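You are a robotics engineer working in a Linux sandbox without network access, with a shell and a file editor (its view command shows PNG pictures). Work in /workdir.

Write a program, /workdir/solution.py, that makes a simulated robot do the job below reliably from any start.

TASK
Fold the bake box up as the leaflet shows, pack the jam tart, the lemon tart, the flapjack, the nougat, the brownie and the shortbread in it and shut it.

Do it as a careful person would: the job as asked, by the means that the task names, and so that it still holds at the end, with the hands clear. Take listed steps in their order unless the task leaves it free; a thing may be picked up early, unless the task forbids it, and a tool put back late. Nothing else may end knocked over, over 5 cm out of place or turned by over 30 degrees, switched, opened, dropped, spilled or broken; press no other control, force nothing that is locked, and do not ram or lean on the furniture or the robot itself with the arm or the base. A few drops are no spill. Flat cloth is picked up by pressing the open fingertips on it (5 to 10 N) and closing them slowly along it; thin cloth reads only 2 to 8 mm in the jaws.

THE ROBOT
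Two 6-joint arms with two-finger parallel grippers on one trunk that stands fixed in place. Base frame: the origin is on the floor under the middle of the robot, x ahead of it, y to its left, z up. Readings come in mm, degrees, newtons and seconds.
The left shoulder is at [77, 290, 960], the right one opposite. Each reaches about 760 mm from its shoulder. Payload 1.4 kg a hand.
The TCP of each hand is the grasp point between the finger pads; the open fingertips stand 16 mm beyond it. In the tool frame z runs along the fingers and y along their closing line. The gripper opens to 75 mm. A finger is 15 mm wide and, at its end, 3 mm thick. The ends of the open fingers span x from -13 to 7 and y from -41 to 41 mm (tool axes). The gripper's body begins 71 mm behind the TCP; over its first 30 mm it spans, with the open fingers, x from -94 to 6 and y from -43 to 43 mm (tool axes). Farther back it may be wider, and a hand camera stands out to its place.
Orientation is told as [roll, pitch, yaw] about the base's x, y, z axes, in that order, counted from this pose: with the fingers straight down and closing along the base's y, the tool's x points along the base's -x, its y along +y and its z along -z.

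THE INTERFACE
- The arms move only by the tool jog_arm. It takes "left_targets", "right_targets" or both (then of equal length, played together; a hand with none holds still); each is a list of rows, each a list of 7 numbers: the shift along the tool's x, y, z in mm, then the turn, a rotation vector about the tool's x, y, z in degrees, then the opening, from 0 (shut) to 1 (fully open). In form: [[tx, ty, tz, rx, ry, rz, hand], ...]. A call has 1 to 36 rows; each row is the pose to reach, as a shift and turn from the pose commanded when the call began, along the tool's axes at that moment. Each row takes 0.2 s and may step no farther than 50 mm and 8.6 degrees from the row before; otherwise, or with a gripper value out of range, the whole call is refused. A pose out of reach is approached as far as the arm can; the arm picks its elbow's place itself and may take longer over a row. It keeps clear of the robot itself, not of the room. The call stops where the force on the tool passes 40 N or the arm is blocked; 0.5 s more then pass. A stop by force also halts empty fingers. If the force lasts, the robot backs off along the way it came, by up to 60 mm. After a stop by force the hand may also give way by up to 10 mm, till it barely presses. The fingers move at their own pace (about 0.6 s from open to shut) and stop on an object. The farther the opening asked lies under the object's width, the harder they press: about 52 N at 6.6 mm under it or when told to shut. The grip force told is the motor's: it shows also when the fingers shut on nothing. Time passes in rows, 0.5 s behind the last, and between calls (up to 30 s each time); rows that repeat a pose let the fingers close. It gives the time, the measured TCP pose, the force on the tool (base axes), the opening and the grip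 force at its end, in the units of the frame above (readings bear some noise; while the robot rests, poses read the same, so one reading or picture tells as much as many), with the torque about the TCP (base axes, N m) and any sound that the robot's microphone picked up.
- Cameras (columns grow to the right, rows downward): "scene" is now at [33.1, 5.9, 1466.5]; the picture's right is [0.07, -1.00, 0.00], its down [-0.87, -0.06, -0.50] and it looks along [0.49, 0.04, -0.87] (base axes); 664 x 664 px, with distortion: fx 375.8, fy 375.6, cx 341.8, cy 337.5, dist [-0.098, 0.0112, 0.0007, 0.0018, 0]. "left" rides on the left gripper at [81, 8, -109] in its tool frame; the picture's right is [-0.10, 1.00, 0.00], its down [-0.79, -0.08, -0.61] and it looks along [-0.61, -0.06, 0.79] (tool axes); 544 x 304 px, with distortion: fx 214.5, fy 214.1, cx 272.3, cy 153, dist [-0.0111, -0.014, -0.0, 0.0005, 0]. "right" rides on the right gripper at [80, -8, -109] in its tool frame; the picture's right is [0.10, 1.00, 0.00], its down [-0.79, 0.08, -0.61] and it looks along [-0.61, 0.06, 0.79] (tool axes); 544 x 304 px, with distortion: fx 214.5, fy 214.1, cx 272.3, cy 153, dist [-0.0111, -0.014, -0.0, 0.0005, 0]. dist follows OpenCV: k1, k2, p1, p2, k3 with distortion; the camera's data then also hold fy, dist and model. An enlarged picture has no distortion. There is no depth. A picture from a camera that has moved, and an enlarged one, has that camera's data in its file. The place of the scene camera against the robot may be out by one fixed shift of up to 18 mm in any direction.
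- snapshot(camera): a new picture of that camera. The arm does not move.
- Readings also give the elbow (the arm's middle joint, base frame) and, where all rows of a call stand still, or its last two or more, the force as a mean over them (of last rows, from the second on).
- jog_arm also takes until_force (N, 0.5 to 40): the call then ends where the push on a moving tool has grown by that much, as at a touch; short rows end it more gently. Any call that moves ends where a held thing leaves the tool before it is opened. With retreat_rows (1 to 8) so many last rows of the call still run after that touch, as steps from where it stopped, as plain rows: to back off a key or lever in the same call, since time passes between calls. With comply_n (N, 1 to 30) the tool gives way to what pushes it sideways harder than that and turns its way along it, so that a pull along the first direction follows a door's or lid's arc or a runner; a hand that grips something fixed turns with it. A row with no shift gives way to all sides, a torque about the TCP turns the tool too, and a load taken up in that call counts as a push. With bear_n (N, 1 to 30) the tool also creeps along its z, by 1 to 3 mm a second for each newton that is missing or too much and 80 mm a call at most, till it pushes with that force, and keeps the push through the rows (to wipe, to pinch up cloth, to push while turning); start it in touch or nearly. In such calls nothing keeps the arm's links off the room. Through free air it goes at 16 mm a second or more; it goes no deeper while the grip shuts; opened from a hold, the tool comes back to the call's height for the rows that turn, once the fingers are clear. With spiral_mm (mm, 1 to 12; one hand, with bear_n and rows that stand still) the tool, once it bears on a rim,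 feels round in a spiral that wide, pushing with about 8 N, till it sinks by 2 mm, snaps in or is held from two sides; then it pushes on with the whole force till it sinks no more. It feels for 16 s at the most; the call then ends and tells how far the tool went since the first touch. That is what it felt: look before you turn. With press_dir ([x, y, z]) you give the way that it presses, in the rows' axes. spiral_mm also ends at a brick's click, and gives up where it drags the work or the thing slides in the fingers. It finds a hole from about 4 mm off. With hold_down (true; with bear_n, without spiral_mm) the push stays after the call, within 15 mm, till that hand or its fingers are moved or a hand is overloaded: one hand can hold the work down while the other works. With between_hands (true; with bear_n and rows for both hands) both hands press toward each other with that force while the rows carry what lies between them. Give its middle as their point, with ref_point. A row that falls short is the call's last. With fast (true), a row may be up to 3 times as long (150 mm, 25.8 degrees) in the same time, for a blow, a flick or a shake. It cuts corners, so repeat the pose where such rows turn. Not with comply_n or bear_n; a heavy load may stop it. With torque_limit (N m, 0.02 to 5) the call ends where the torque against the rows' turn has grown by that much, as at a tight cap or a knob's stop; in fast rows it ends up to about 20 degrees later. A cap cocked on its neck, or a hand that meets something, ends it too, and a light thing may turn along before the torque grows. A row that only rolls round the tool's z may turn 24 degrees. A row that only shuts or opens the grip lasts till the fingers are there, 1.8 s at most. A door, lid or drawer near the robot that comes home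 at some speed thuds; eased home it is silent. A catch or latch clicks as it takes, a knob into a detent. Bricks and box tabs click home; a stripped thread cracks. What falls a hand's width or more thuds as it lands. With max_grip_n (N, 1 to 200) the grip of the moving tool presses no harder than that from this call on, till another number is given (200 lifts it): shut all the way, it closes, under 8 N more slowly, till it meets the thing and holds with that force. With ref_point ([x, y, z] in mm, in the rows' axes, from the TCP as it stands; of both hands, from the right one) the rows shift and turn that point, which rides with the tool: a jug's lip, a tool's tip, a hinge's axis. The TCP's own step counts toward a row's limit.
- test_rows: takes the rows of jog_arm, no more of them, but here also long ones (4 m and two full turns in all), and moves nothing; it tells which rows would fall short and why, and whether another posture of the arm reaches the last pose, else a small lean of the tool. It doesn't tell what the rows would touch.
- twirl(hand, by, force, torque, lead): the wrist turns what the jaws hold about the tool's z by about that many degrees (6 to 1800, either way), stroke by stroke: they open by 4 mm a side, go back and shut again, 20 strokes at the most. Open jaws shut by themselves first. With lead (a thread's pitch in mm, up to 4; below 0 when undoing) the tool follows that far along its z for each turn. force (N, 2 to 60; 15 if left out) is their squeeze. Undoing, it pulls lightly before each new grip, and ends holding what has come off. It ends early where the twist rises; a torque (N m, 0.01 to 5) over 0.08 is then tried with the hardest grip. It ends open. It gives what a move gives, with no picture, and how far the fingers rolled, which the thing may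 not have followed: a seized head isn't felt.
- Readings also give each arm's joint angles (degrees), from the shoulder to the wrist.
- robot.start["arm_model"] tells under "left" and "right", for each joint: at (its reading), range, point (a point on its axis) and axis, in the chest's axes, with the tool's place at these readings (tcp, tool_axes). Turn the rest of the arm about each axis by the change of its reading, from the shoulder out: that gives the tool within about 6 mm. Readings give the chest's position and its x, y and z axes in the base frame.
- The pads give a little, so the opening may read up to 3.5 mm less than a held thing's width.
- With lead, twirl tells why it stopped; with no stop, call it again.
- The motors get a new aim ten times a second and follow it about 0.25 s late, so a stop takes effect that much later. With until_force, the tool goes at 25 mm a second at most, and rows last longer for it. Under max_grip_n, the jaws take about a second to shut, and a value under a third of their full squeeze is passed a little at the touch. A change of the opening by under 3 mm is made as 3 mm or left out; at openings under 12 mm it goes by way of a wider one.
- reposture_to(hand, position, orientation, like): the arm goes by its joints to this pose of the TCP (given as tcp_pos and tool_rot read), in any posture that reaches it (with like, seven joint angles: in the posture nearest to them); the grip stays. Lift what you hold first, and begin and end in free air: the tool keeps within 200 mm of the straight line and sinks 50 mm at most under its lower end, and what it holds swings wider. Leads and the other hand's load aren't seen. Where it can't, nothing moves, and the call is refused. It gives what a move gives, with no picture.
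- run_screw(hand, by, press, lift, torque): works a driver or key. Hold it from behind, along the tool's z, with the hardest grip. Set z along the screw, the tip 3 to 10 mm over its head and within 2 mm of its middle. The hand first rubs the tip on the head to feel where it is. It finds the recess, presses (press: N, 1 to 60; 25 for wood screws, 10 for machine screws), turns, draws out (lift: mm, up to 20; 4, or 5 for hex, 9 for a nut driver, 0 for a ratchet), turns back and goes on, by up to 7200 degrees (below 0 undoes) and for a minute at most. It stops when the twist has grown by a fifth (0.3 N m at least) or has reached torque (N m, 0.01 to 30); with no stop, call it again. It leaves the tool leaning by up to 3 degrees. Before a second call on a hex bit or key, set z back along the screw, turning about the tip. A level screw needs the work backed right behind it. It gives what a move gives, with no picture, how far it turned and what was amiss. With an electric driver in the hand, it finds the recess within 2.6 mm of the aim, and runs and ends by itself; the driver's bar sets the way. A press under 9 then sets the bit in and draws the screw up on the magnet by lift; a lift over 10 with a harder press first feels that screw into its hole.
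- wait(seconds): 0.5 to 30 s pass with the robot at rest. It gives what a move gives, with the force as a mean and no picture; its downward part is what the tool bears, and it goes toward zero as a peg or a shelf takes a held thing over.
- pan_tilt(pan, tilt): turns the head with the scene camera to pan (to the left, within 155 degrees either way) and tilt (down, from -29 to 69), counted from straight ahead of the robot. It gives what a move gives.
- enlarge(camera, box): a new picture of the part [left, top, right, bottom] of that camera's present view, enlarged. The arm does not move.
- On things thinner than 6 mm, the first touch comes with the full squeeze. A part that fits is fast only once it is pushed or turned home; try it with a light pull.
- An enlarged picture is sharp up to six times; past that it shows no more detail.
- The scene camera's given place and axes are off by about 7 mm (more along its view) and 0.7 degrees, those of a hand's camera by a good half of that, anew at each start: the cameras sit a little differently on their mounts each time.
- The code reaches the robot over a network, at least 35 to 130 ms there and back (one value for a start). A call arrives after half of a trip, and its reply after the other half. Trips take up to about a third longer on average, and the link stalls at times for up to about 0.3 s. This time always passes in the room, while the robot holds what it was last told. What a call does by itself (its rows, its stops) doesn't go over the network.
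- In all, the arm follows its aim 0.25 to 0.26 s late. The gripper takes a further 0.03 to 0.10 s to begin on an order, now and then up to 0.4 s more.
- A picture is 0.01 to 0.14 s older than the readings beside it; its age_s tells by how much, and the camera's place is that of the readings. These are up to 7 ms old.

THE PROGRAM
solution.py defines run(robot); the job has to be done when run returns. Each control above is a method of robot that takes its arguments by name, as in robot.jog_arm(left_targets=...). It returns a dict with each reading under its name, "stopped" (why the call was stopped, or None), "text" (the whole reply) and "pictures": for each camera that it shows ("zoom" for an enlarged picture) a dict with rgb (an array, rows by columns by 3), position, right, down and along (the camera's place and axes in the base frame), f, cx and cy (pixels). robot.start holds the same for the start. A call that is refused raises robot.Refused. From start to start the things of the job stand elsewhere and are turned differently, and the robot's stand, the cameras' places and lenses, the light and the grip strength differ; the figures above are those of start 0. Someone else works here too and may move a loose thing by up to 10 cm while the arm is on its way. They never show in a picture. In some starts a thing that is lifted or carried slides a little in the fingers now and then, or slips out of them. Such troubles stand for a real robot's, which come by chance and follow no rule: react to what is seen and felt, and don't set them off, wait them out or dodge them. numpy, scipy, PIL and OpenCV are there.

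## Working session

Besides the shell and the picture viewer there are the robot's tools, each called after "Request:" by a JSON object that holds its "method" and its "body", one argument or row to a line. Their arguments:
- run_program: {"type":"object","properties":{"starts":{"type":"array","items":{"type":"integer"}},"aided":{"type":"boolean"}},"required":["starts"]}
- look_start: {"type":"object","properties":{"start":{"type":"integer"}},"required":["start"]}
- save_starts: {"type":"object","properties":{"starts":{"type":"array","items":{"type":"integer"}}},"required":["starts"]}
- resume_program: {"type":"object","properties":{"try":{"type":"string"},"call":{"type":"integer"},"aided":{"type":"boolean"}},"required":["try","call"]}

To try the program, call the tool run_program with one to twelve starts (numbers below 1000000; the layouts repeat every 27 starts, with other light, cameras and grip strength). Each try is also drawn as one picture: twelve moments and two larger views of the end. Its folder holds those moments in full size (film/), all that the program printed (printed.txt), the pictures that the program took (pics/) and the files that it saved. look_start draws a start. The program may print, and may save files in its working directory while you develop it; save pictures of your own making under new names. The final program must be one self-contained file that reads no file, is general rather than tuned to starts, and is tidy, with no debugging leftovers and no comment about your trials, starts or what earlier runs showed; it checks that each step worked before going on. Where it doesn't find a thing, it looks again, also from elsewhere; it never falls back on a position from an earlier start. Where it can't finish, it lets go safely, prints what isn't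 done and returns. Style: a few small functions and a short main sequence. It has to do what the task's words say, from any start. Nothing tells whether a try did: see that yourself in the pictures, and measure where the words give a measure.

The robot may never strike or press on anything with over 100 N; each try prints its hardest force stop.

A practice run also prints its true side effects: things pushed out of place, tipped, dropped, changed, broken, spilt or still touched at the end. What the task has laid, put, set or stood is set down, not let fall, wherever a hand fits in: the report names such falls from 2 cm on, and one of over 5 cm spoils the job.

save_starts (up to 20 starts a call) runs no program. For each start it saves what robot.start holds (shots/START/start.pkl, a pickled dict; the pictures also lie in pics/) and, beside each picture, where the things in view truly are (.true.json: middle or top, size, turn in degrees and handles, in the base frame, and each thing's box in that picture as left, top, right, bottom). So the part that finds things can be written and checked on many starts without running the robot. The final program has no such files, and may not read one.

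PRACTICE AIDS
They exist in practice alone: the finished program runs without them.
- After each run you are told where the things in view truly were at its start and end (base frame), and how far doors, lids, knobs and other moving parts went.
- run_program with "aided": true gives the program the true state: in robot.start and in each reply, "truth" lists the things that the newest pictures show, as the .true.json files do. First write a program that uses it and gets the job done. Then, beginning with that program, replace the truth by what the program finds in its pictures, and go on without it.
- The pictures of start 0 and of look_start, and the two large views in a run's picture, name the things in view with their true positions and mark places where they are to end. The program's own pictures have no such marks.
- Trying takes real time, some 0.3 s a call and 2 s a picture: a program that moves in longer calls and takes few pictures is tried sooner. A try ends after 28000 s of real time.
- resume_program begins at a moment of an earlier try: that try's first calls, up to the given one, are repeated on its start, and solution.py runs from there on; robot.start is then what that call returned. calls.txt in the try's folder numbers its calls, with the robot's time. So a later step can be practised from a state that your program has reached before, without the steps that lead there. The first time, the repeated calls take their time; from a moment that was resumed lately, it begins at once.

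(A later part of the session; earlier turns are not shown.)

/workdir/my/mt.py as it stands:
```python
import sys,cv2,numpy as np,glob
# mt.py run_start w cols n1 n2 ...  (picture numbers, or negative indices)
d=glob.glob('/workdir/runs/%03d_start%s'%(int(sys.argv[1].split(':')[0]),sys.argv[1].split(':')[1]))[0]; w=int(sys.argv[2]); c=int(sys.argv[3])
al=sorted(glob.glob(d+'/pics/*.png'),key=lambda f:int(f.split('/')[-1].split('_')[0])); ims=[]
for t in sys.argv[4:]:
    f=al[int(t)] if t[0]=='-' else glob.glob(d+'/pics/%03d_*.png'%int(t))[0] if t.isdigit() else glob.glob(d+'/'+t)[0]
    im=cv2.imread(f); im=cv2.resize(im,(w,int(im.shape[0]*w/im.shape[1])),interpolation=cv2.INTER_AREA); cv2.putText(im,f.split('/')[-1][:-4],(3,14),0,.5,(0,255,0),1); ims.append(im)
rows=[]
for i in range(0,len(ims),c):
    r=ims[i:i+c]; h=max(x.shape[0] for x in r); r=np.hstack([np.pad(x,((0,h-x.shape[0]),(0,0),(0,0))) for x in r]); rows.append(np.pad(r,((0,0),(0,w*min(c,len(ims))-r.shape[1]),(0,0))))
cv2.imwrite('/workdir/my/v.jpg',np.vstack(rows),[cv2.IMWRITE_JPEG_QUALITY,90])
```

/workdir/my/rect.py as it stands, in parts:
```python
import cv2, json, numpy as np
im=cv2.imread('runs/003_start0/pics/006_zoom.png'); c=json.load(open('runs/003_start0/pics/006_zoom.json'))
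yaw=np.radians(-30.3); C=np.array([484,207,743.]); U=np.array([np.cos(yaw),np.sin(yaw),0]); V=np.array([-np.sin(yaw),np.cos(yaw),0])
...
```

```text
truly, at the start (base frame, mm): bake box middle [453.0, 111.0, 741.0], turned 4.0 degrees; jam tart middle [549.0, -159.0, 752.0], turned -133.0 degrees; bake box inside top [453.0, 113.0, 743.0], turned 4.0 degrees; lemon tart middle [493.0, -211.0, 752.0], turned -145.0 degrees; flapjack middle [599.0, -215.0, 753.0], turned -134.0 degrees; nougat middle [543.0, -266.0, 754.0], turned -141.0 degrees; brownie middle [650.0, -270.0, 754.0], turned -130.0 degrees; shortbread middle [594.0, -321.0, 752.0], turned -143.0 degrees; bake box left side middle [338.0, 102.0, 741.0], turned to 0.0 degrees (shut 90.0, open 0.0); bake box left front ear middle [346.0, 0.0, 741.0], turned to -0.0 degrees (shut 90.0, open 0.0); bake box left back ear middle [331.0, 202.0, 741.0], turned to 0.0 degrees (shut 90.0, open 0.0); bake box front wall middle [461.0, 11.0, 741.0], turned to -0.0 degrees (shut 90.0, open 0.0); bake box wall top middle [463.0, -16.0, 741.0], turned to -0.0 degrees (shut 90.0, open 0.0); bake box inner wall middle [465.0, -42.0, 741.0], turned to 0.0 degrees (shut 90.0, open 0.0); bake box back wall middle [445.0, 211.0, 741.0], turned to -0.0 degrees (shut 90.0, open 0.0); bake box left lid wing middle [333.0, 301.0, 741.0], turned to 0.0 degrees (shut 90.0, open 0.0)
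truly, at the end (base frame, mm): bake box middle [354.0, 96.0, 741.0], turned -6.0 degrees; jam tart middle [306.0, 132.0, 751.0], turned -123.0 degrees; bake box inside top [354.0, 98.0, 743.0], turned -6.0 degrees; lemon tart middle [407.0, 122.0, 751.0], turned -134.0 degrees; flapjack middle [303.0, 73.0, 752.0], turned -98.0 degrees; nougat middle [358.0, 132.0, 753.0], turned -6.0 degrees; brownie middle [403.0, 63.0, 753.0], turned -96.0 degrees; shortbread middle [354.0, 74.0, 751.0], turned -7.0 degrees; bake box left back ear middle [297.0, 176.0, 765.0], turned to 89.4 degrees (shut 90.0, open 0.0); bake box back wall middle [362.0, 174.0, 765.0], turned to 87.5 degrees (shut 90.0, open 0.0); bake box right back ear middle [426.0, 163.0, 765.0], turned to 89.4 degrees (shut 90.0, open 0.0)
truly, parts that move: bake box left side turns from 90 (shut) to 0 (open) degrees: 0 at the start, 0 to 160.3 on the way, 90.5 at the end; bake box left front ear turns from 90 (shut) to 0 (open) degrees: -0 at the start, -74.7 to 163.8 on the way, 89.6 at the end; bake box left back ear turns from 90 (shut) to 0 (open) degrees: 0 at the start, -74.6 to 151.6 on the way, 89.4 at the end; bake box front wall turns from 90 (shut) to 0 (open) degrees: -0 at the start, -0.1 to 90.6 on the way, 89.5 at the end; bake box wall top turns from 90 (shut) to 0 (open) degrees: -0 at the start, -0.1 to 95.3 on the way, 78.9 at the end; bake box inner wall turns from 90 (shut) to 0 (open) degrees: 0 at the start, -4.9 to 109.3 on the way, 100.1 at the end; bake box back wall turns from 90 (shut) to 0 (open) degrees: -0 at the start, -8.6 to 90.5 on the way, 87.5 at the end; bake box left lid wing turns from 90 (shut) to 0 (open) degrees: 0 at the start, 0 to 149.7 on the way, 87.5 at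 the end

start 348: the program ran to its end; ended at 1806 s after 796 calls; force stops 0; side effects: none; picture: runs/096_start348/film.png
truly, at the start (base frame, mm): bake box middle [287.0, 206.0, 741.0], turned -101.0 degrees; jam tart middle [341.0, -10.0, 752.0], turned -178.0 degrees; bake box inside top [288.0, 206.0, 743.0], turned -101.0 degrees; lemon tart middle [266.0, -5.0, 752.0], turned 170.0 degrees; flapjack middle [337.0, -85.0, 753.0], turned -179.0 degrees; nougat middle [261.0, -80.0, 754.0], turned 174.0 degrees; brownie middle [332.0, -160.0, 754.0], turned -175.0 degrees; shortbread middle [256.0, -155.0, 752.0], turned 172.0 degrees; bake box right side middle [265.0, 93.0, 741.0], turned to 0.0 degrees (shut 90.0, open 0.0); bake box right back ear middle [363.0, 75.0, 741.0], turned to 0.0 degrees (shut 90.0, open 0.0); bake box back wall middle [385.0, 187.0, 741.0], turned to -0.0 degrees (shut 90.0, open 0.0); bake box right front ear middle [164.0, 113.0, 741.0], turned to -0.0 degrees (shut 90.0, open 0.0); bake box right lid wing middle [461.0, 65.0, 741.0], turned to 0.0 degrees (shut 90.0, open 0.0); bake box front wall middle [188.0, 226.0, 741.0], turned to -0.0 degrees (shut 90.0, open 0.0); bake box lid middle [478.0, 169.0, 741.0], turned to -0.0 degrees (shut 90.0, open 0.0); baking tray middle [299.0, -83.0, 744.0], turned 177.0 degrees
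truly, at the end (base frame, mm): bake box middle [297.0, 154.0, 741.0], turned -10.0 degrees; bake box inside top [297.0, 155.0, 743.0], turned -10.0 degrees; flapjack middle [241.0, 138.0, 752.0], turned -101.0 degrees; nougat middle [302.0, 184.0, 753.0], turned 170.0 degrees; brownie middle [345.0, 124.0, 753.0], turned 170.0 degrees; shortbread middle [293.0, 130.0, 751.0], turned 169.0 degrees; bake box left back ear middle [246.0, 238.0, 765.0], turned to 89.5 degrees (shut 90.0, open 0.0); bake box back wall middle [311.0, 229.0, 765.0], turned to 89.5 degrees (shut 90.0, open 0.0); bake box left lid wing middle [213.0, 172.0, 767.0], turned to 94.2 degrees (shut 90.0, open 0.0); bake box lid middle [298.0, 159.0, 785.0], turned to 93.2 degrees (shut 90.0, open 0.0); bake box left side middle [206.0, 170.0, 765.0], turned to 89.5 degrees (shut 90.0, open 0.0); baking tray middle [299.0, -82.0, 744.0], turned 177.0 degrees; bake box right lid wing middle [382.0, 141.0, 767.0], turned to 93.1 degrees (shut 90.0, open 0.0)
truly, parts that move: bake box right side turns from 90 (shut) to 0 (open) degrees: 0 at the start, 0 to 153.5 on the way, 89.5 at the end; bake box right back ear turns from 90 (shut) to 0 (open) degrees: 0 at the start, -45.8 to 154.1 on the way, 89.5 at the end; bake box back wall turns from 90 (shut) to 0 (open) degrees: -0 at the start, -0.4 to 90.5 on the way, 89.5 at the end; bake box right front ear turns from 90 (shut) to 0 (open) degrees: -0 at the start, -45.3 to 148.8 on the way, 89.6 at the end; bake box right lid wing turns from 90 (shut) to 0 (open) degrees: 0 at the start, 0 to 158.9 on the way, 93.1 at the end; bake box front wall turns from 90 (shut) to 0 (open) degrees: -0 at the start, -0 to 90.6 on the way, 89.5 at the end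; bake box lid turns from 90 (shut) to 0 (open) degrees: -0 at the start, -0.6 to 93.2 on the way, 93.2 at the end; bake box left front ear turns from 90 (shut) to 0 (open) degrees: -0 at the start, -25.9 to 148.1 on the way, 90.6 at the end

start 349: the program ran to its end; ended at 1822 s after 806 calls; force stops 0; side effects: none; picture: runs/096_start349/film.png
truly, at the start (base frame, mm): bake box middle [348.0, 329.0, 741.0], turned -21.0 degrees; jam tart middle [321.0, -128.0, 752.0], turned 33.0 degrees; bake box inside top [348.0, 331.0, 743.0], turned -21.0 degrees; lemon tart middle [388.0, -93.0, 752.0], turned 21.0 degrees; flapjack middle [286.0, -61.0, 753.0], turned 32.0 degrees; nougat middle [353.0, -26.0, 754.0], turned 25.0 degrees; brownie middle [251.0, 5.0, 754.0], turned 36.0 degrees; shortbread middle [318.0, 40.0, 752.0], turned 23.0 degrees; baking tray middle [319.0, -44.0, 744.0], turned 28.0 degrees; bake box front wall middle [311.0, 236.0, 741.0], turned to -0.0 degrees (shut 90.0, open 0.0); bake box wall top middle [302.0, 211.0, 741.0], turned to -0.0 degrees (shut 90.0, open 0.0); bake box inner wall middle [292.0, 186.0, 741.0], turned to 0.0 degrees (shut 90.0, open 0.0); bake box left front ear middle [203.0, 275.0, 741.0], turned to -0.0 degrees (shut 90.0, open 0.0); bake box left side middle [241.0, 371.0, 741.0], turned to 0.0 degrees (shut 90.0, open 0.0); bake box right front ear middle [418.0, 192.0, 741.0], turned to -0.0 degrees (shut 90.0, open 0.0); bake box right side middle [455.0, 287.0, 741.0], turned to 0.0 degrees (shut 90.0, open 0.0)
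truly, at the end (base frame, mm): bake box middle [368.0, 203.0, 741.0], turned -4.0 degrees; bake box inside top [368.0, 205.0, 743.0], turned -4.0 degrees; brownie middle [425.0, 176.0, 753.0], turned 176.0 degrees; shortbread middle [366.0, 179.0, 751.0], turned -4.0 degrees; bake box left back ear middle [308.0, 281.0, 765.0], turned to 89.4 degrees (shut 90.0, open 0.0); bake box back wall middle [373.0, 281.0, 765.0], turned to 87.5 degrees (shut 90.0, open 0.0); bake box left lid wing middle [281.0, 214.0, 767.0], turned to 90.4 degrees (shut 90.0, open 0.0); bake box left side middle [276.0, 209.0, 765.0], turned to 89.7 degrees (shut 90.0, open 0.0); bake box lid middle [368.0, 210.0, 785.0], turned to 95.2 degrees (shut 90.0, open 0.0); bake box right lid wing middle [455.0, 202.0, 767.0], turned to 90.6 degrees (shut 90.0, open 0.0); bake box right side middle [459.0, 197.0, 765.0], turned to 89.7 degrees (shut 90.0, open 0.0); bake box wall top middle [363.0, 130.0, 789.0], turned to 80.9 degrees (shut 90.0, open 0.0); bake box left front ear middle [301.0, 134.0, 765.0], turned to 89.6 degrees (shut 90.0, open 0.0); bake box lid flap middle [363.0, 138.0, 763.0], turned to 84.5 degrees (shut 90.0, open 0.0); bake box inner wall middle [363.0, 134.0, 766.0], turned to 98.1 degrees (shut 90.0, open 0.0); bake box front wall middle [363.0, 126.0, 765.0], turned to 89.5 degrees (shut 90.0, open 0.0)
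truly, parts that move: bake box front wall turns from 90 (shut) to 0 (open) degrees: -0 at the start, -3.6 to 90.5 on the way, 89.5 at the end; bake box wall top turns from 90 (shut) to 0 (open) degrees: -0 at the start, -0 to 93.7 on the way, 80.9 at the end; bake box inner wall turns from 90 (shut) to 0 (open) degrees: 0 at the start, -5.5 to 108.6 on the way, 98.1 at the end; bake box left front ear turns from 90 (shut) to 0 (open) degrees: -0 at the start, -29 to 132.8 on the way, 89.6 at the end; bake box left side turns from 90 (shut) to 0 (open) degrees: 0 at the start, 0 to 148.7 on the way, 89.7 at the end; bake box right front ear turns from 90 (shut) to 0 (open) degrees: -0 at the start, -39.4 to 152 on the way, 89.6 at the end; bake box right side turns from 90 (shut) to 0 (open) degrees: 0 at the start, 0 to 151.8 on the way, 89.7 at the end; bake box left back ear turns from 90 (shut) to 0 (open) degrees: 0 at the start, -29.5 to 151.8 on the way, 89.4 at the end

start 350: the program ran to its end; ended at 1918 s after 850 calls; force stops 1, the hardest at 40 N; side effects: none; picture: runs/096_start350/film.png
truly, at the start (base frame, mm): bake box middle [345.0, 235.0, 741.0], turned -15.0 degrees; jam tart middle [228.0, -167.0, 752.0], turned 0.0 degrees; bake box inside top [345.0, 236.0, 743.0], turned -15.0 degrees; lemon tart middle [304.0, -173.0, 752.0], turned -12.0 degrees; flapjack middle [235.0, -93.0, 753.0], turned -1.0 degrees; nougat middle [310.0, -99.0, 754.0], turned -8.0 degrees; brownie middle [241.0, -18.0, 754.0], turned 3.0 degrees; shortbread middle [316.0, -24.0, 752.0], turned -10.0 degrees; bake box front wall middle [319.0, 138.0, 741.0], turned to -0.0 degrees (shut 90.0, open 0.0); bake box wall top middle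 [312.0, 112.0, 741.0], turned to -0.0 degrees (shut 90.0, open 0.0); bake box inner wall middle [305.0, 86.0, 741.0], turned to 0.0 degrees (shut 90.0, open 0.0); bake box left front ear middle [207.0, 165.0, 741.0], turned to -0.0 degrees (shut 90.0, open 0.0); bake box left side middle [234.0, 264.0, 741.0], turned to 0.0 degrees (shut 90.0, open 0.0); bake box right front ear middle [430.0, 106.0, 741.0], turned to -0.0 degrees (shut 90.0, open 0.0); baking tray middle [272.0, -96.0, 744.0], turned -5.0 degrees; bake box right side middle [456.0, 205.0, 741.0], turned to 0.0 degrees (shut 90.0, open 0.0)
truly, at the end (base frame, mm): bake box middle [404.0, 157.0, 741.0], turned 10.0 degrees; bake box inside top [404.0, 159.0, 743.0], turned 10.0 degrees; shortbread middle [413.0, 133.0, 751.0], turned 10.0 degrees; bake box back wall middle [390.0, 233.0, 765.0], turned to 89.1 degrees (shut 90.0, open 0.0); bake box lid middle [403.0, 163.0, 785.0], turned to 93.5 degrees (shut 90.0, open 0.0); baking tray middle [271.0, -94.0, 744.0], turned -5.0 degrees; bake box left lid wing middle [318.0, 145.0, 767.0], turned to 91.2 degrees (shut 90.0, open 0.0); bake box left side middle [314.0, 141.0, 765.0], turned to 89.5 degrees (shut 90.0, open 0.0)
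truly, parts that move: bake box front wall turns from 90 (shut) to 0 (open) degrees: -0 at the start, -0.1 to 90.6 on the way, 89.5 at the end; bake box wall top turns from 90 (shut) to 0 (open) degrees: -0 at the start, -0 to 96.9 on the way, 79.6 at the end; bake box inner wall turns from 90 (shut) to 0 (open) degrees: 0 at the start, -3.9 to 107.6 on the way, 99.4 at the end; bake box left front ear turns from 90 (shut) to 0 (open) degrees: -0 at the start, -32 to 147.8 on the way, 89.6 at the end; bake box left side turns from 90 (shut) to 0 (open) degrees: 0 at the start, 0 to 149.6 on the way, 89.5 at the end; bake box right front ear turns from 90 (shut) to 0 (open) degrees: -0 at the start, -30.2 to 133.2 on the way, 89.6 at the end; bake box right side turns from 90 (shut) to 0 (open) degrees: 0 at the start, 0 to 149.1 on the way, 90.2 at the end; bake box left lid wing turns from 90 (shut) to 0 (open) degrees: 0 at the start, 0 to 156.1 on the way, 91.2 at the end

start 351: the program ran to its end; ended at 1995 s after 869 calls; force stops 0; side effects: none; picture: runs/096_start351/film.png
truly, at the start (base frame, mm): bake box middle [484.0, 207.0, 741.0], turned -30.0 degrees; jam tart middle [346.0, -189.0, 752.0], turned -56.0 degrees; bake box inside top [485.0, 208.0, 743.0], turned -30.0 degrees; lemon tart middle [382.0, -256.0, 752.0], turned -68.0 degrees; flapjack middle [412.0, -153.0, 753.0], turned -57.0 degrees; nougat middle [448.0, -220.0, 754.0], turned -64.0 degrees; brownie middle [478.0, -117.0, 754.0], turned -53.0 degrees; shortbread middle [514.0, -184.0, 752.0], turned -66.0 degrees; bake box left front ear middle [333.0, 177.0, 741.0], turned to -0.0 degrees (shut 90.0, open 0.0); bake box inner wall middle [406.0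, 74.0, 741.0], turned to 0.0 degrees (shut 90.0, open 0.0); bake box wall top middle [420.0, 97.0, 741.0], turned to -0.0 degrees (shut 90.0, open 0.0); bake box front wall middle [433.0, 120.0, 741.0], turned to -0.0 degrees (shut 90.0, open 0.0); bake box left side middle [384.0, 265.0, 741.0], turned to 0.0 degrees (shut 90.0, open 0.0); bake box right front ear middle [531.0, 61.0, 741.0], turned to -0.0 degrees (shut 90.0, open 0.0); baking tray middle [430.0, -186.0, 744.0], turned -61.0 degrees; bake box left back ear middle [435.0, 351.0, 741.0], turned to 0.0 degrees (shut 90.0, open 0.0)
truly, at the end (base frame, mm): bake box middle [423.0, 68.0, 741.0], turned -1.0 degrees; jam tart middle [370.0, 100.0, 751.0], turned -12.0 degrees; bake box inside top [423.0, 70.0, 743.0], turned -1.0 degrees; lemon tart middle [478.0, 99.0, 751.0], turned -39.0 degrees; flapjack middle [370.0, 44.0, 752.0], turned -94.0 degrees; nougat middle [422.0, 102.0, 753.0], turned -1.0 degrees; brownie middle [476.0, 42.0, 753.0], turned -91.0 degrees; shortbread middle [422.0, 36.0, 751.0], turned -1.0 degrees; baking tray middle [430.0, -186.0, 744.0], turned -61.0 degrees; bake box left back ear middle [359.0, 142.0, 765.0], turned to 89.5 degrees (shut 90.0, open 0.0)
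truly, parts that move: bake box left front ear turns from 90 (shut) to 0 (open) degrees: -0 at the start, -27.9 to 162.9 on the way, 89.6 at the end; bake box inner wall turns from 90 (shut) to 0 (open) degrees: 0 at the start, -3.5 to 107.5 on the way, 99.8 at the end; bake box wall top turns from 90 (shut) to 0 (open) degrees: -0 at the start, -0 to 98.6 on the way, 79.1 at the end; bake box front wall turns from 90 (shut) to 0 (open) degrees: -0 at the start, -0.1 to 90.6 on the way, 89.5 at the end; bake box left side turns from 90 (shut) to 0 (open) degrees: 0 at the start, 0 to 146.4 on the way, 89.5 at the end; bake box right front ear turns from 90 (shut) to 0 (open) degrees: -0 at the start, -78.3 to 139.1 on the way, 89.6 at the end; bake box left back ear turns from 90 (shut) to 0 (open) degrees: 0 at the start, -27.9 to 148.3 on the way, 89.5 at the end; bake box left lid wing turns from 90 (shut) to 0 (open) degrees: 0 at the start, 0 to 158.4 on the way, 92.7 at the end
```

```bash
cd /workdir; sed -n 330,770p runs/096_start345/calls.txt | awk '{printf "%s:%s:%s ", $1,int($2),substr($4,1,1)}'; echo; ls runs/096_start345/pics | grep png | tr '\n' ' ' | sed 's/_zoom.png//g'; ls runs/096_start345/film
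```

```text
330:813:j 331:814:j 332:815:j 333:815:j 334:816:j 335:817:j 336:818:j 337:821:w 338:825:j 339:829:j 340:832:j 341:836:j 342:837:w 343:837:e 344:837:e 345:838:e 346:848:j 347:848:e 348:853:j 349:855:j 350:861:j 351:862:w 352:863:e 353:863:e 354:863:e 355:868:j 356:868:e 357:873:j 358:875:j 359:879:j 360:880:w 361:880:e 362:880:e 363:880:e 364:887:j 365:887:e 366:890:j 367:895:j 368:895:e 369:896:j 370:897:j 371:898:j 372:899:j 373:900:j 374:901:j 375:902:j 376:903:j 377:903:j 378:905:j 379:906:j 380:907:j 381:908:j 382:908:j 383:909:j 384:911:j 385:911:j 386:912:j 387:913:j 388:914:j 389:915:j 390:916:j 391:917:j 392:918:j 393:919:j 394:919:j 395:920:j 396:925:j 397:929:j 398:933:j 399:936:j 400:940:j 401:943:j 402:947:j 403:952:j 404:954:j 405:960:j 406:961:w 407:961:e 408:961:e 409:961:e 410:969:j 411:969:e 412:970:j 413:971:j 414:972:j 415:973:j 416:975:j 417:976:j 418:977:j 419:980:j 420:981:j 421:982:j 422:983:j 423:985:j 424:986:j 425:987:j 426:989:j 427:992:j 428:992:j 429:993:j 430:995:j 431:996:j 432:997:j 433:999:j 434:1000:j 435:1003:j 436:1004:j 437:1005:j 438:1010:j 439:1011:w 440:1011:e 441:1011:e 442:1011:e 443:1021:j 444:1021:e 445:1024:j 446:1029:j 447:1029:e 448:1031:j 449:1031:j 450:1032:j 451:1034:j 452:1034:j 453:1035:j 454:1036:j 455:1037:j 456:1038:j 457:1039:j 458:1040:j 459:1041:j 460:1042:j 461:1042:j 462:1043:j 463:1044:j 464:1045:j 465:1046:j 466:1046:j 467:1047:j 468:1048:j 469:1049:j 470:1049:j 471:1050:j 472:1052:j 473:1052:j 474:1053:j 475:1054:j 476:1055:j 477:1055:j 478:1061:j 479:1064:j 480:1068:j 481:1071:j 482:1075:j 483:1079:j 484:1082:j 485:1088:j 486:1090:j 487:1097:j 488:1098:w 489:1098:e 490:1098:e 491:1098:e 492:1106:j 493:1106:e 494:1107:j 495:1108:j 496:1109:j 497:1111:j 498:1112:j 499:1113:j 500:1115:j 501:1118:j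 502:1118:j 503:1119:j 504:1121:j 505:1122:j 506:1123:j 507:1125:j 508:1126:j 509:1129:j 510:1130:j 511:1130:j 512:1132:j 513:1133:j 514:1135:j 515:1136:j 516:1137:j 517:1140:j 518:1141:j 519:1143:j 520:1147:j 521:1148:w 522:1148:e 523:1148:e 524:1148:e 525:1159:j 526:1159:e 527:1162:j 528:1167:j 529:1167:e 530:1168:j 531:1169:j 532:1170:j 533:1171:j 534:1172:j 535:1173:j 536:1174:j 537:1175:j 538:1176:j 539:1177:j 540:1178:j 541:1178:j 542:1179:j 543:1180:j 544:1181:j 545:1181:j 546:1182:j 547:1183:j 548:1184:j 549:1185:j 550:1186:j 551:1187:j 552:1187:j 553:1188:j 554:1189:j 555:1190:j 556:1191:j 557:1191:j 558:1192:j 559:1193:j 560:1194:j 561:1194:j 562:1200:j 563:1203:j 564:1207:j 565:1210:j 566:1214:j 567:1218:j 568:1221:j 569:1227:j 570:1228:j 571:1235:j 572:1236:w 573:1236:e 574:1237:e 575:1237:e 576:1245:j 577:1245:e 578:1246:j 579:1246:j 580:1248:j 581:1249:j 582:1251:j 583:1252:j 584:1253:j 585:1256:j 586:1257:j 587:1258:j 588:1259:j 589:1261:j 590:1262:j 591:1263:j 592:1265:j 593:1267:j 594:1268:j 595:1269:j 596:1270:j 597:1272:j 598:1273:j 599:1275:j 600:1276:j 601:1279:j 602:1280:j 603:1281:j 604:1286:j 605:1287:w 606:1287:e 607:1287:e 608:1287:e 609:1296:j 610:1296:e 611:1299:j 612:1304:j 613:1304:e 614:1305:j 615:1307:j 616:1307:j 617:1309:j 618:1310:j 619:1312:j 620:1312:j 621:1314:j 622:1315:j 623:1316:j 624:1317:j 625:1318:j 626:1319:j 627:1319:j 628:1320:j 629:1321:j 630:1322:j 631:1323:j 632:1324:j 633:1325:j 634:1325:j 635:1326:j 636:1327:j 637:1328:j 638:1329:j 639:1329:j 640:1331:j 641:1332:j 642:1332:j 643:1333:j 644:1334:j 645:1335:j 646:1340:j 647:1343:j 648:1347:j 649:1351:j 650:1355:j 651:1358:j 652:1362:j 653:1367:j 654:1369:j 655:1375:j 656:1376:w 657:1376:e 658:1376:e 659:1377:e 660:1385:j 661:1385:e 662:1386:j 663:1386:j 664:1388:j 665:1389:j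 666:1391:j 667:1392:j 668:1393:j 669:1396:j 670:1397:j 671:1398:j 672:1399:j 673:1400:j 674:1402:j 675:1403:j 676:1405:j 677:1407:j 678:1408:j 679:1409:j 680:1410:j 681:1412:j 682:1413:j 683:1414:j 684:1416:j 685:1419:j 686:1420:j 687:1421:j 688:1426:j 689:1427:w 690:1427:e 691:1427:e 692:1427:e 693:1437:j 694:1437:e 695:1440:j 696:1445:j 697:1445:e 698:1446:j 699:1447:j 700:1448:j 701:1450:j 702:1451:j 703:1453:j 704:1453:j 705:1455:j 706:1456:j 707:1456:j 708:1458:j 709:1459:j 710:1460:j 711:1461:j 712:1462:j 713:1463:r 714:1465:j 715:1466:j 716:1466:j 717:1468:j 718:1468:j 719:1469:j 720:1471:j 721:1471:j 722:1472:j 723:1474:j 724:1475:r 725:1476:j 726:1477:r 727:1480:j 728:1483:j 729:1487:j 730:1490:j 731:1494:j 732:1498:j 733:1502:j 734:1507:j 735:1508:j 736:1514:j 737:1515:r 738:1516:w 739:1516:e 740:1516:e 741:1516:e 742:1524:j 743:1524:e 744:1525:j 745:1526:j 746:1527:j 747:1529:j 748:1530:j 749:1531:j 750:1533:j 751:1536:j 752:1536:j 753:1537:j 754:1539:j 755:1540:j 756:1541:j 757:1543:j 758:1544:j 759:1547:j 760:1548:j 761:1548:j 762:1550:j 763:1551:j 764:1553:j 765:1554:j 766:1555:j 767:1558:j 768:1559:j 769:1561:j 770:1565:j 
000_left.png 000_right.png 000_scene.png 009_scene.png 013_left.png 017_left.png 020_left.png 024_left.png 030_right.png 033_right.png 037_right.png 041_right.png 048_scene.png 050 053_left.png 055 058_right.png 060 061 065 075 076 077 080 089 090 091 094 105 106 107 109 121 122 123 125 132 133 134 137 145 146 147 149 157 158 159 161 169 170 171 174 184 185 186 188 198 199 200 203 210 211 212 214 217 230 231 232 234 237 250 251 252 254 257 269 270 271 273 280 281 282 284 287 299 300 301 304 310 311 312 314 317 329 330 331 333 341 342 343 345 353 354 355 357 364 365 366 369 372 393 394 395 397 402 403 404 406 412 413 414 416 419 459 460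 461 463 493 494 495 497 501 544 545 546 548 578 579 580 582 585 630 631 632 634 664 665 666 668 671 716 717 718 720 750 751 752 754 757 800 801 802 804 00_0s.png
01_45s.png
02_83s.png
03_143s.png
04_234s.png
05_341s.png
06_531s.png
07_699s.png
08_879s.png
09_1088s.png
10_1275s.png
11_1565s.png
```

View /workdir/runs/096_start345/film.png

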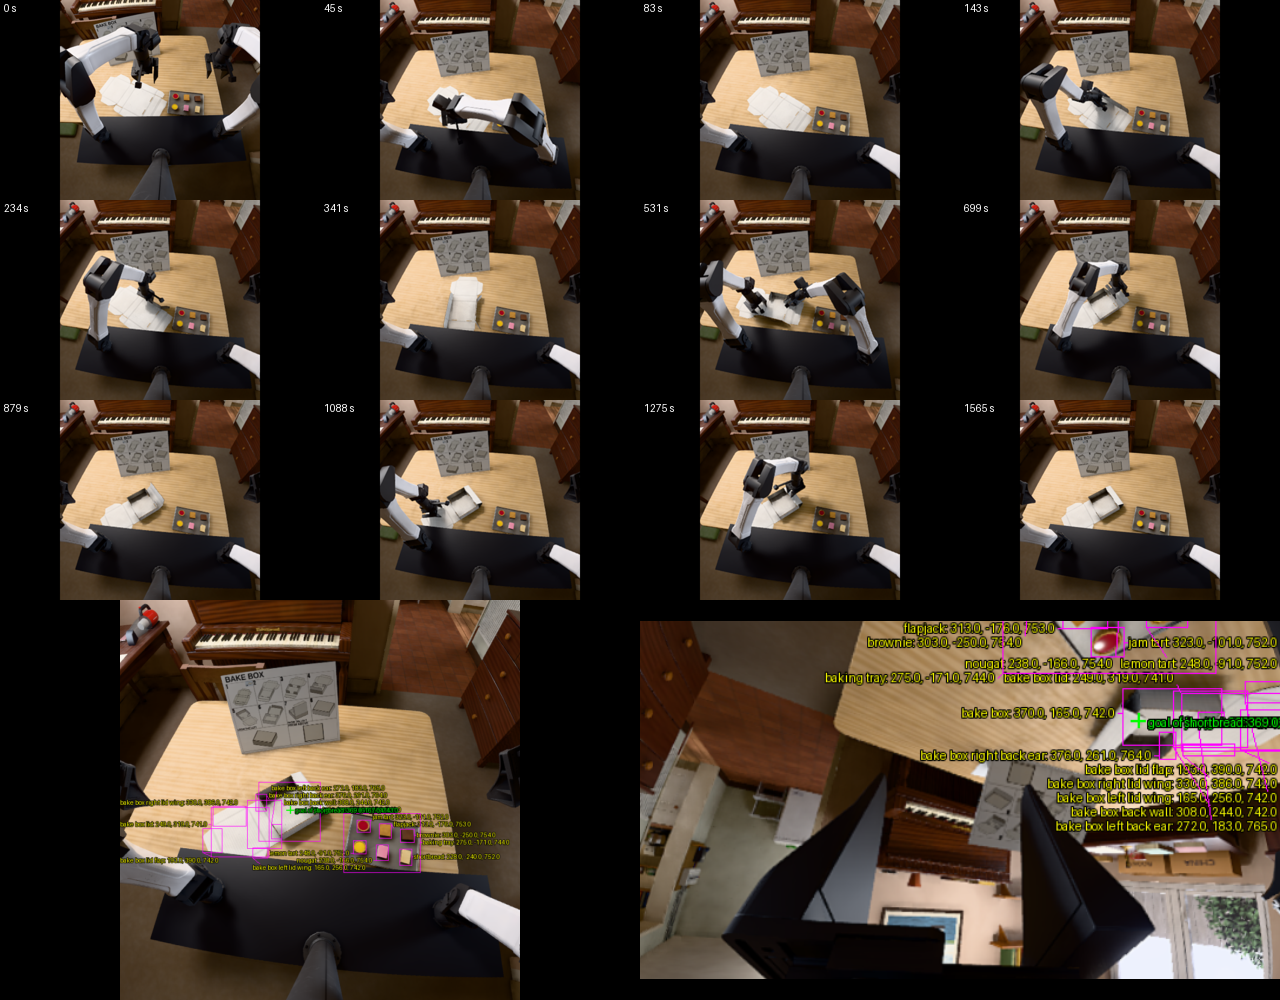

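```bash
cd /workdir; python3 my/mt.py 96:345 520 3 393 394 395 412 413 414 459 460 461 493 494 495
```

```text
(no output)
```

View /workdir/my/v.jpg

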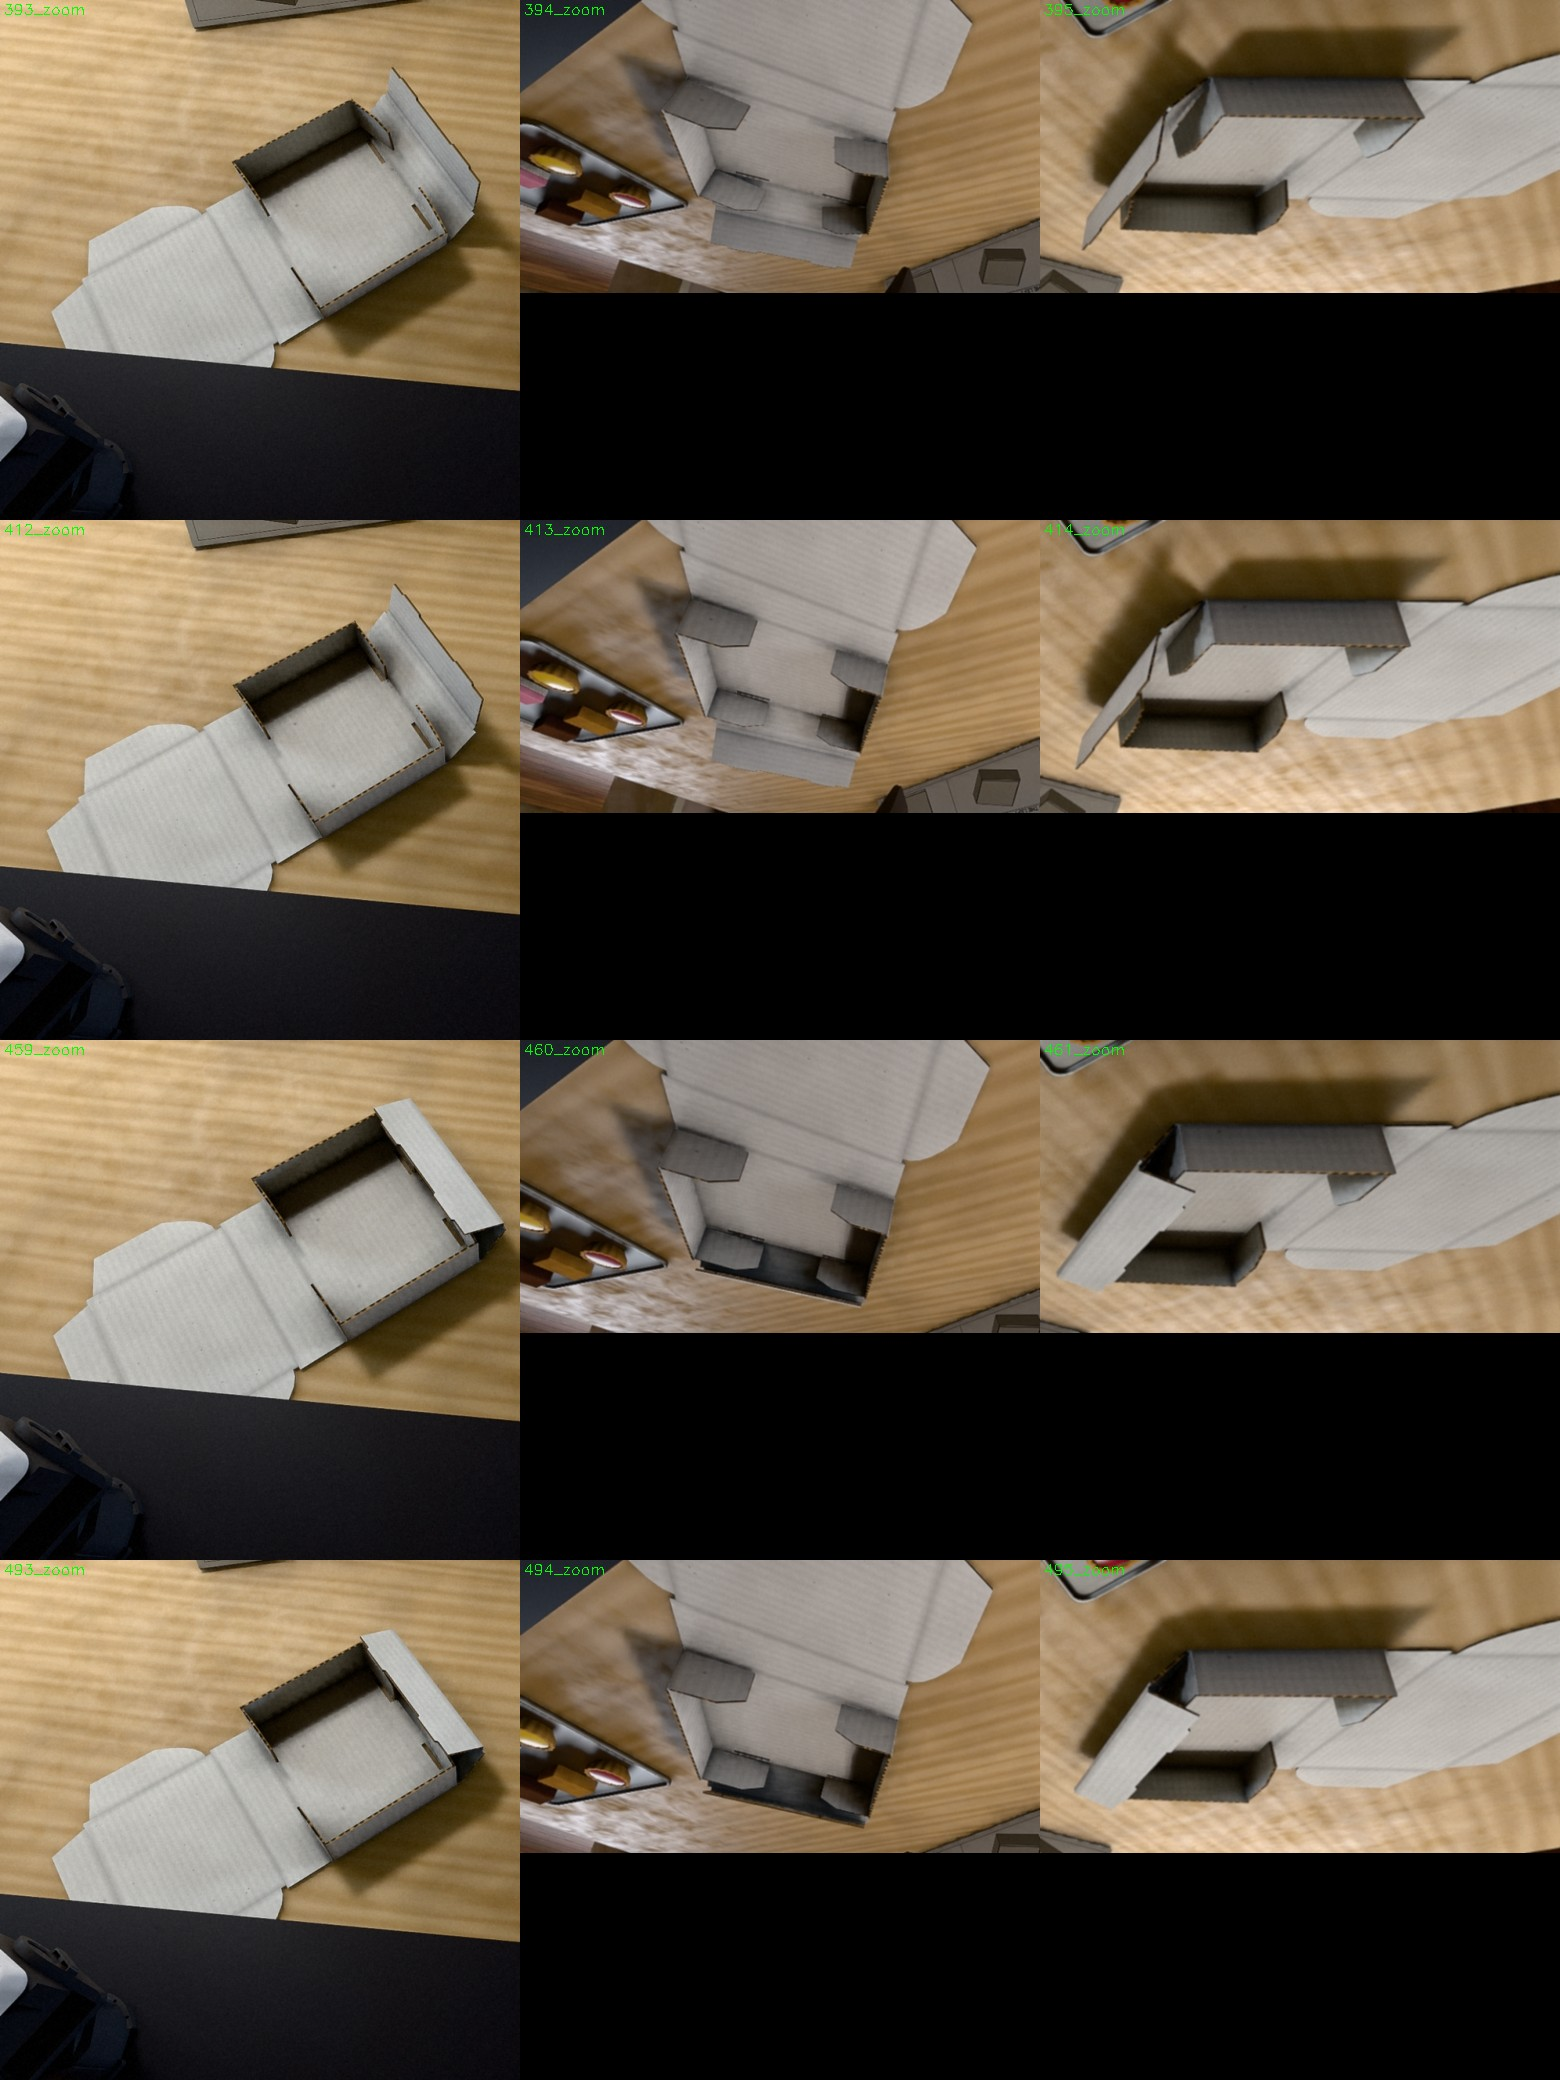

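```bash
cd /workdir; cat dev.py; cat my/stub.py; grep -l dragged runs/*/printed.txt | wc -l; for f in $(grep -l dragged runs/08*/printed.txt runs/079*/printed.txt | tail -14); do echo "# $f"; grep -E "rolled|squeezed|dragged|  press |loose|click" $f | cut -c1-190 | head -14; done
```

```text
import os; os.environ['OMP_NUM_THREADS']=os.environ['OPENBLAS_NUM_THREADS']='1'
import core
from core import *
import pickle,glob,time,traceback
cv2.setNumThreads(1)
np.set_printoptions(precision=1, suppress=True, linewidth=200)
def truth(r): return {t['name']: t for t in r.get('truth', [])}
def tangles(r): return {n[9:]: t['now'] for n, t in truth(r).items() if 'now' in t}
SHORT={n:''.join(w[0] for w in n.split()).upper() for n in PANELS}; SHORT['lid']='LID'
class D: job=None; last={}; place=None; n=0; angles={}; true=None; food={}; log=None; calls=0; help=False; off=None; trace=None; step=0; texts=set()
def out(*a): print(*a,file=D.log,flush=True)
def note(tag,h=None):
    A=D.job.arms; an=D.angles
    ch=' '.join('%s %.0f'%(SHORT[n],a) for n,a in an.items() if abs(a-D.last.get(n,0))>1.5)
    D.last.update({n:a for n,a in an.items() if abs(a-D.last.get(n,0))>1.5})
    pl=''
    if D.true is not None and (D.place is None or np.abs(D.true-D.place).max()>2.5): D.place=D.true; pl=str(D.true.round().astype(int))
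    out('%3.0f #%d'%(A.reply['time_s'],D.calls)+(time.strftime(' %H:%M') if tag[:2] in('==','EN') else ''),tag,'|',ch,pl,'' if h is None else 'g %.1f f %.0f'%(A.gap(h),A.reply[h+'_finger_force']))
    if tag.startswith('==') and D.job.box: save_state(tag)
def save_state(tag):
    j=D.job; c=j.cameras
    if not os.path.exists('fixed.state'): pickle.dump(dict(zero=j.arms.zero,mounts=c.mounts,trims=c.trims,parked={k:slim(v) for k,v in c.parked.items()},table=j.table),open('fixed.state','wb'))
    pickle.dump(dict(tag=tag,time=j.arms.reply['time_s'],clicks=j.arms.clicks,off=D.off,job={k:v for k,v in vars(j).items() if k not in('robot','arms','cameras','table')}),open('%04d_%.1f.state'%(D.calls,j.arms.reply['time_s']),'wb'))
def slim(x):
    if isinstance(x,list): return [slim(y) for y in x]
    if not isinstance(x,View): return x
    return dict(picture=dict(x.picture),eye=x.eye,axes=x.axes,mask=np.packbits(np.isnan(x.white)),tool=(x.in_tool.eye,x.in_tool.axes) if hasattr(x,'in_tool') else None)
def fat(x):
    if isinstance(x,list): return [fat(y) for y in x]
    if isinstance(x,Box): return Box(x.place,x.angles)
    if not (isinstance(x,dict) and 'picture' in x): return x
    v=View(x['picture']); v.eye,v.axes=x['eye'],x['axes']; v.white[np.unpackbits(x['mask'])[:v.white.size].reshape(v.white.shape)>0]=np.nan
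    if x['tool']: v.in_tool=copy.copy(v); v.in_tool.eye,v.in_tool.axes=x['tool']
    return v
def load(f):
    d=pickle.load(open(f,'rb')); d['args']=[fat(x) for x in d['args']]; return d
def keep(kind,*args):
    A=D.job.arms
    if kind=='check' and args[2]>.7: return
    pickle.dump(dict(args=[slim(x) for x in args],true=D.true,angles=dict(D.angles),food=dict(D.food),locked=list(D.job.locked),work=D.job.creases_at_work),open('%03d_%s.pkl'%(D.n,kind),'wb'))
    if kind in('align','survey'):
        views,_,seen,box,names=args; true=Box(box.place,D.angles); e=box.place-(0 if D.true is None else D.true[:3])
        if kind=='align' and D.true is not None: D.off=args[1].place-D.true[:3]
        bad=[n for n in PANELS if D.angles and abs(box.bend(n)-true.bend(n))>7 and n not in D.job.locked]
        note('  %s%d %.2f %s %s'%(kind[0],D.n,agreement(seen,box),(e-(0 if D.off is None else D.off)).round().astype(int),' '.join('%s%s=%.0f'%('!'*(n in bad),SHORT[n],box.angles[n]) for n in PANELS if n in names or n in bad)))
    if kind=='check': note('  check%d %.2f'%(D.n,args[2]))
    if kind=='food':
        note('  food%d '%D.n+' '.join('%s%s'%(n[:2],np.r_[s[:2]-D.food[n][:2]-(0 if D.off is None else D.off[:2]),0 if 'tart' in n else (s[3]-D.food[n][3]+90)%180-90].round().astype(int) if n in D.food else s.astype(int)) for n,s in args[1].items() if n not in D.job.packed))
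    D.n+=1
core.note=note; core.keep=keep
plain_survey=Job.survey
def survey(self):
    if not (D.help and D.angles): return plain_survey(self)
    try: plain_survey(self)
    except Trouble as t:
        if 'seen' not in str(t): raise
    true=Box(D.true[:3]+D.off,D.angles)
    bad=[n for n in PANELS if abs(self.box.angles[n]-true.angles[n])>7 and n not in self.locked]
    self.box=self.box.but({n:true.angles[n] for n in bad},true.place if np.abs((self.box.place-true.place+180)%360-180).max()>8 else None)
Job.survey=survey
def hear(r,name='',kw={}):
    D.angles.update(tangles(r)); t=truth(r); b=t.get('bake box')
    if b: D.true=np.array([*b['centre'][:2],b['yaw'],b['tilt']])
    D.food.update({n:np.array([*x['centre'],x['yaw']]) for n,x in t.items() if n in FOOD})
    pickle.dump((D.calls,name,{k:v for k,v in r.items() if k.split('_')[0] in('left','right','time','stopped')},tangles(r),D.true,{n:D.food[n] for n in t if n in FOOD}),D.trace); D.trace.flush()
    for l in r.get('text','').split('\n'):
        k=re.sub(r'[-\d.,\[\] ]+','',l)
        if any(w in l for w in ('sound','hear','click','thud')): out('   ',l[:150])
        elif k not in D.texts and 'row' in l: D.texts.add(k); out('   TEXT',l[:250])
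    return r
def listen(robot):
    for name in ('jog_arm','snapshot','wait','enlarge','reposture_to','pan_tilt'):
        def wrapped(f=getattr(robot,name),name=name,**kw):
            D.calls+=1; return hear(f(**kw),name,kw)
        setattr(robot,name,wrapped)
def begin(robot):
    D.log=open('log.txt','w'); D.trace=open('trace.bin','wb'); listen(robot); hear(robot.start); D.t0=robot.start.get('time_s')
    if 'left_tcp_pos' not in robot.start: robot.start=robot.wait(seconds=.5)
    job=D.job=Job(robot); core.zoom=zoom
    return job
def restore(job,f):
    s=pickle.load(open(f,'rb')); x=pickle.load(open(os.path.dirname(f)+'/fixed.state','rb')); c=job.cameras
    job.arms.zero,c.mounts,c.trims,c.parked,job.table=x['zero'],x['mounts'],x['trims'],{k:fat(v) for k,v in x['parked'].items()},x['table']
    vars(job).update(s['job']); job.box=fat(job.box); job.arms.clicks=s['clicks']; D.off=s['off']; job.arms.lose_track(); out('restored',f,s['tag'])
def zoom(job,tag='',cameras=('scene',)):
    for c in cameras: job.cameras.enlarged(c,np.vstack([job.box.at(u,v,h) for u in(-130,130) for v in(-140,140) for h in(0,150)]))
    note('  '+tag)
def guarded(f,*a):
    try: f(*a)
    except Exception: out(traceback.format_exc()); print('CRASH',traceback.format_exc().split(chr(10))[-2])
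    note('END cpu %.0f %s'%(time.process_time(),{SHORT[n]:round(a) for n,a in D.angles.items()}))
def run(robot,help=False,steps=None):
    job=begin(robot); core.Job=lambda r:job; D.help=help
    if steps: core.steps=steps
    guarded(core.run,robot)
def resume(robot,runs,first=None,help=True,steps=None):
    """finds the saved state with this time and pose and goes on from its step"""
    job=begin(robot); core.Job=lambda r:job; D.help=help
    fs=[f for r in runs for f in glob.glob('/workdir/runs/%03d_*/*_*.state'%r) if abs(float(f.split('_')[-1][:-6])-D.t0)<25]
    def far(f):
        s=pickle.load(open(f,'rb')); return abs(s['time']-D.t0)+(0 if D.true is None else np.abs(s['job']['box'].place-s['off']-D.true[:3]).sum())
    f=min(fs,key=far); restore(job,f); tag=first or pickle.load(open(f,'rb'))['tag']; out(time.ctime()); plain=core.steps
    core.steps=steps or (lambda job: itertools.dropwhile(lambda s: not tag.startswith('== %s %s'%(s[0].__name__,str(tuple(s[1:2]))[:-2])),plain(job)))
    guarded(core.run,robot); out(time.ctime())
def stop(job): pass
import sys; sys.path.insert(0,'/workdir')
import dev
def run(robot): dev.run(robot,False)
0
```

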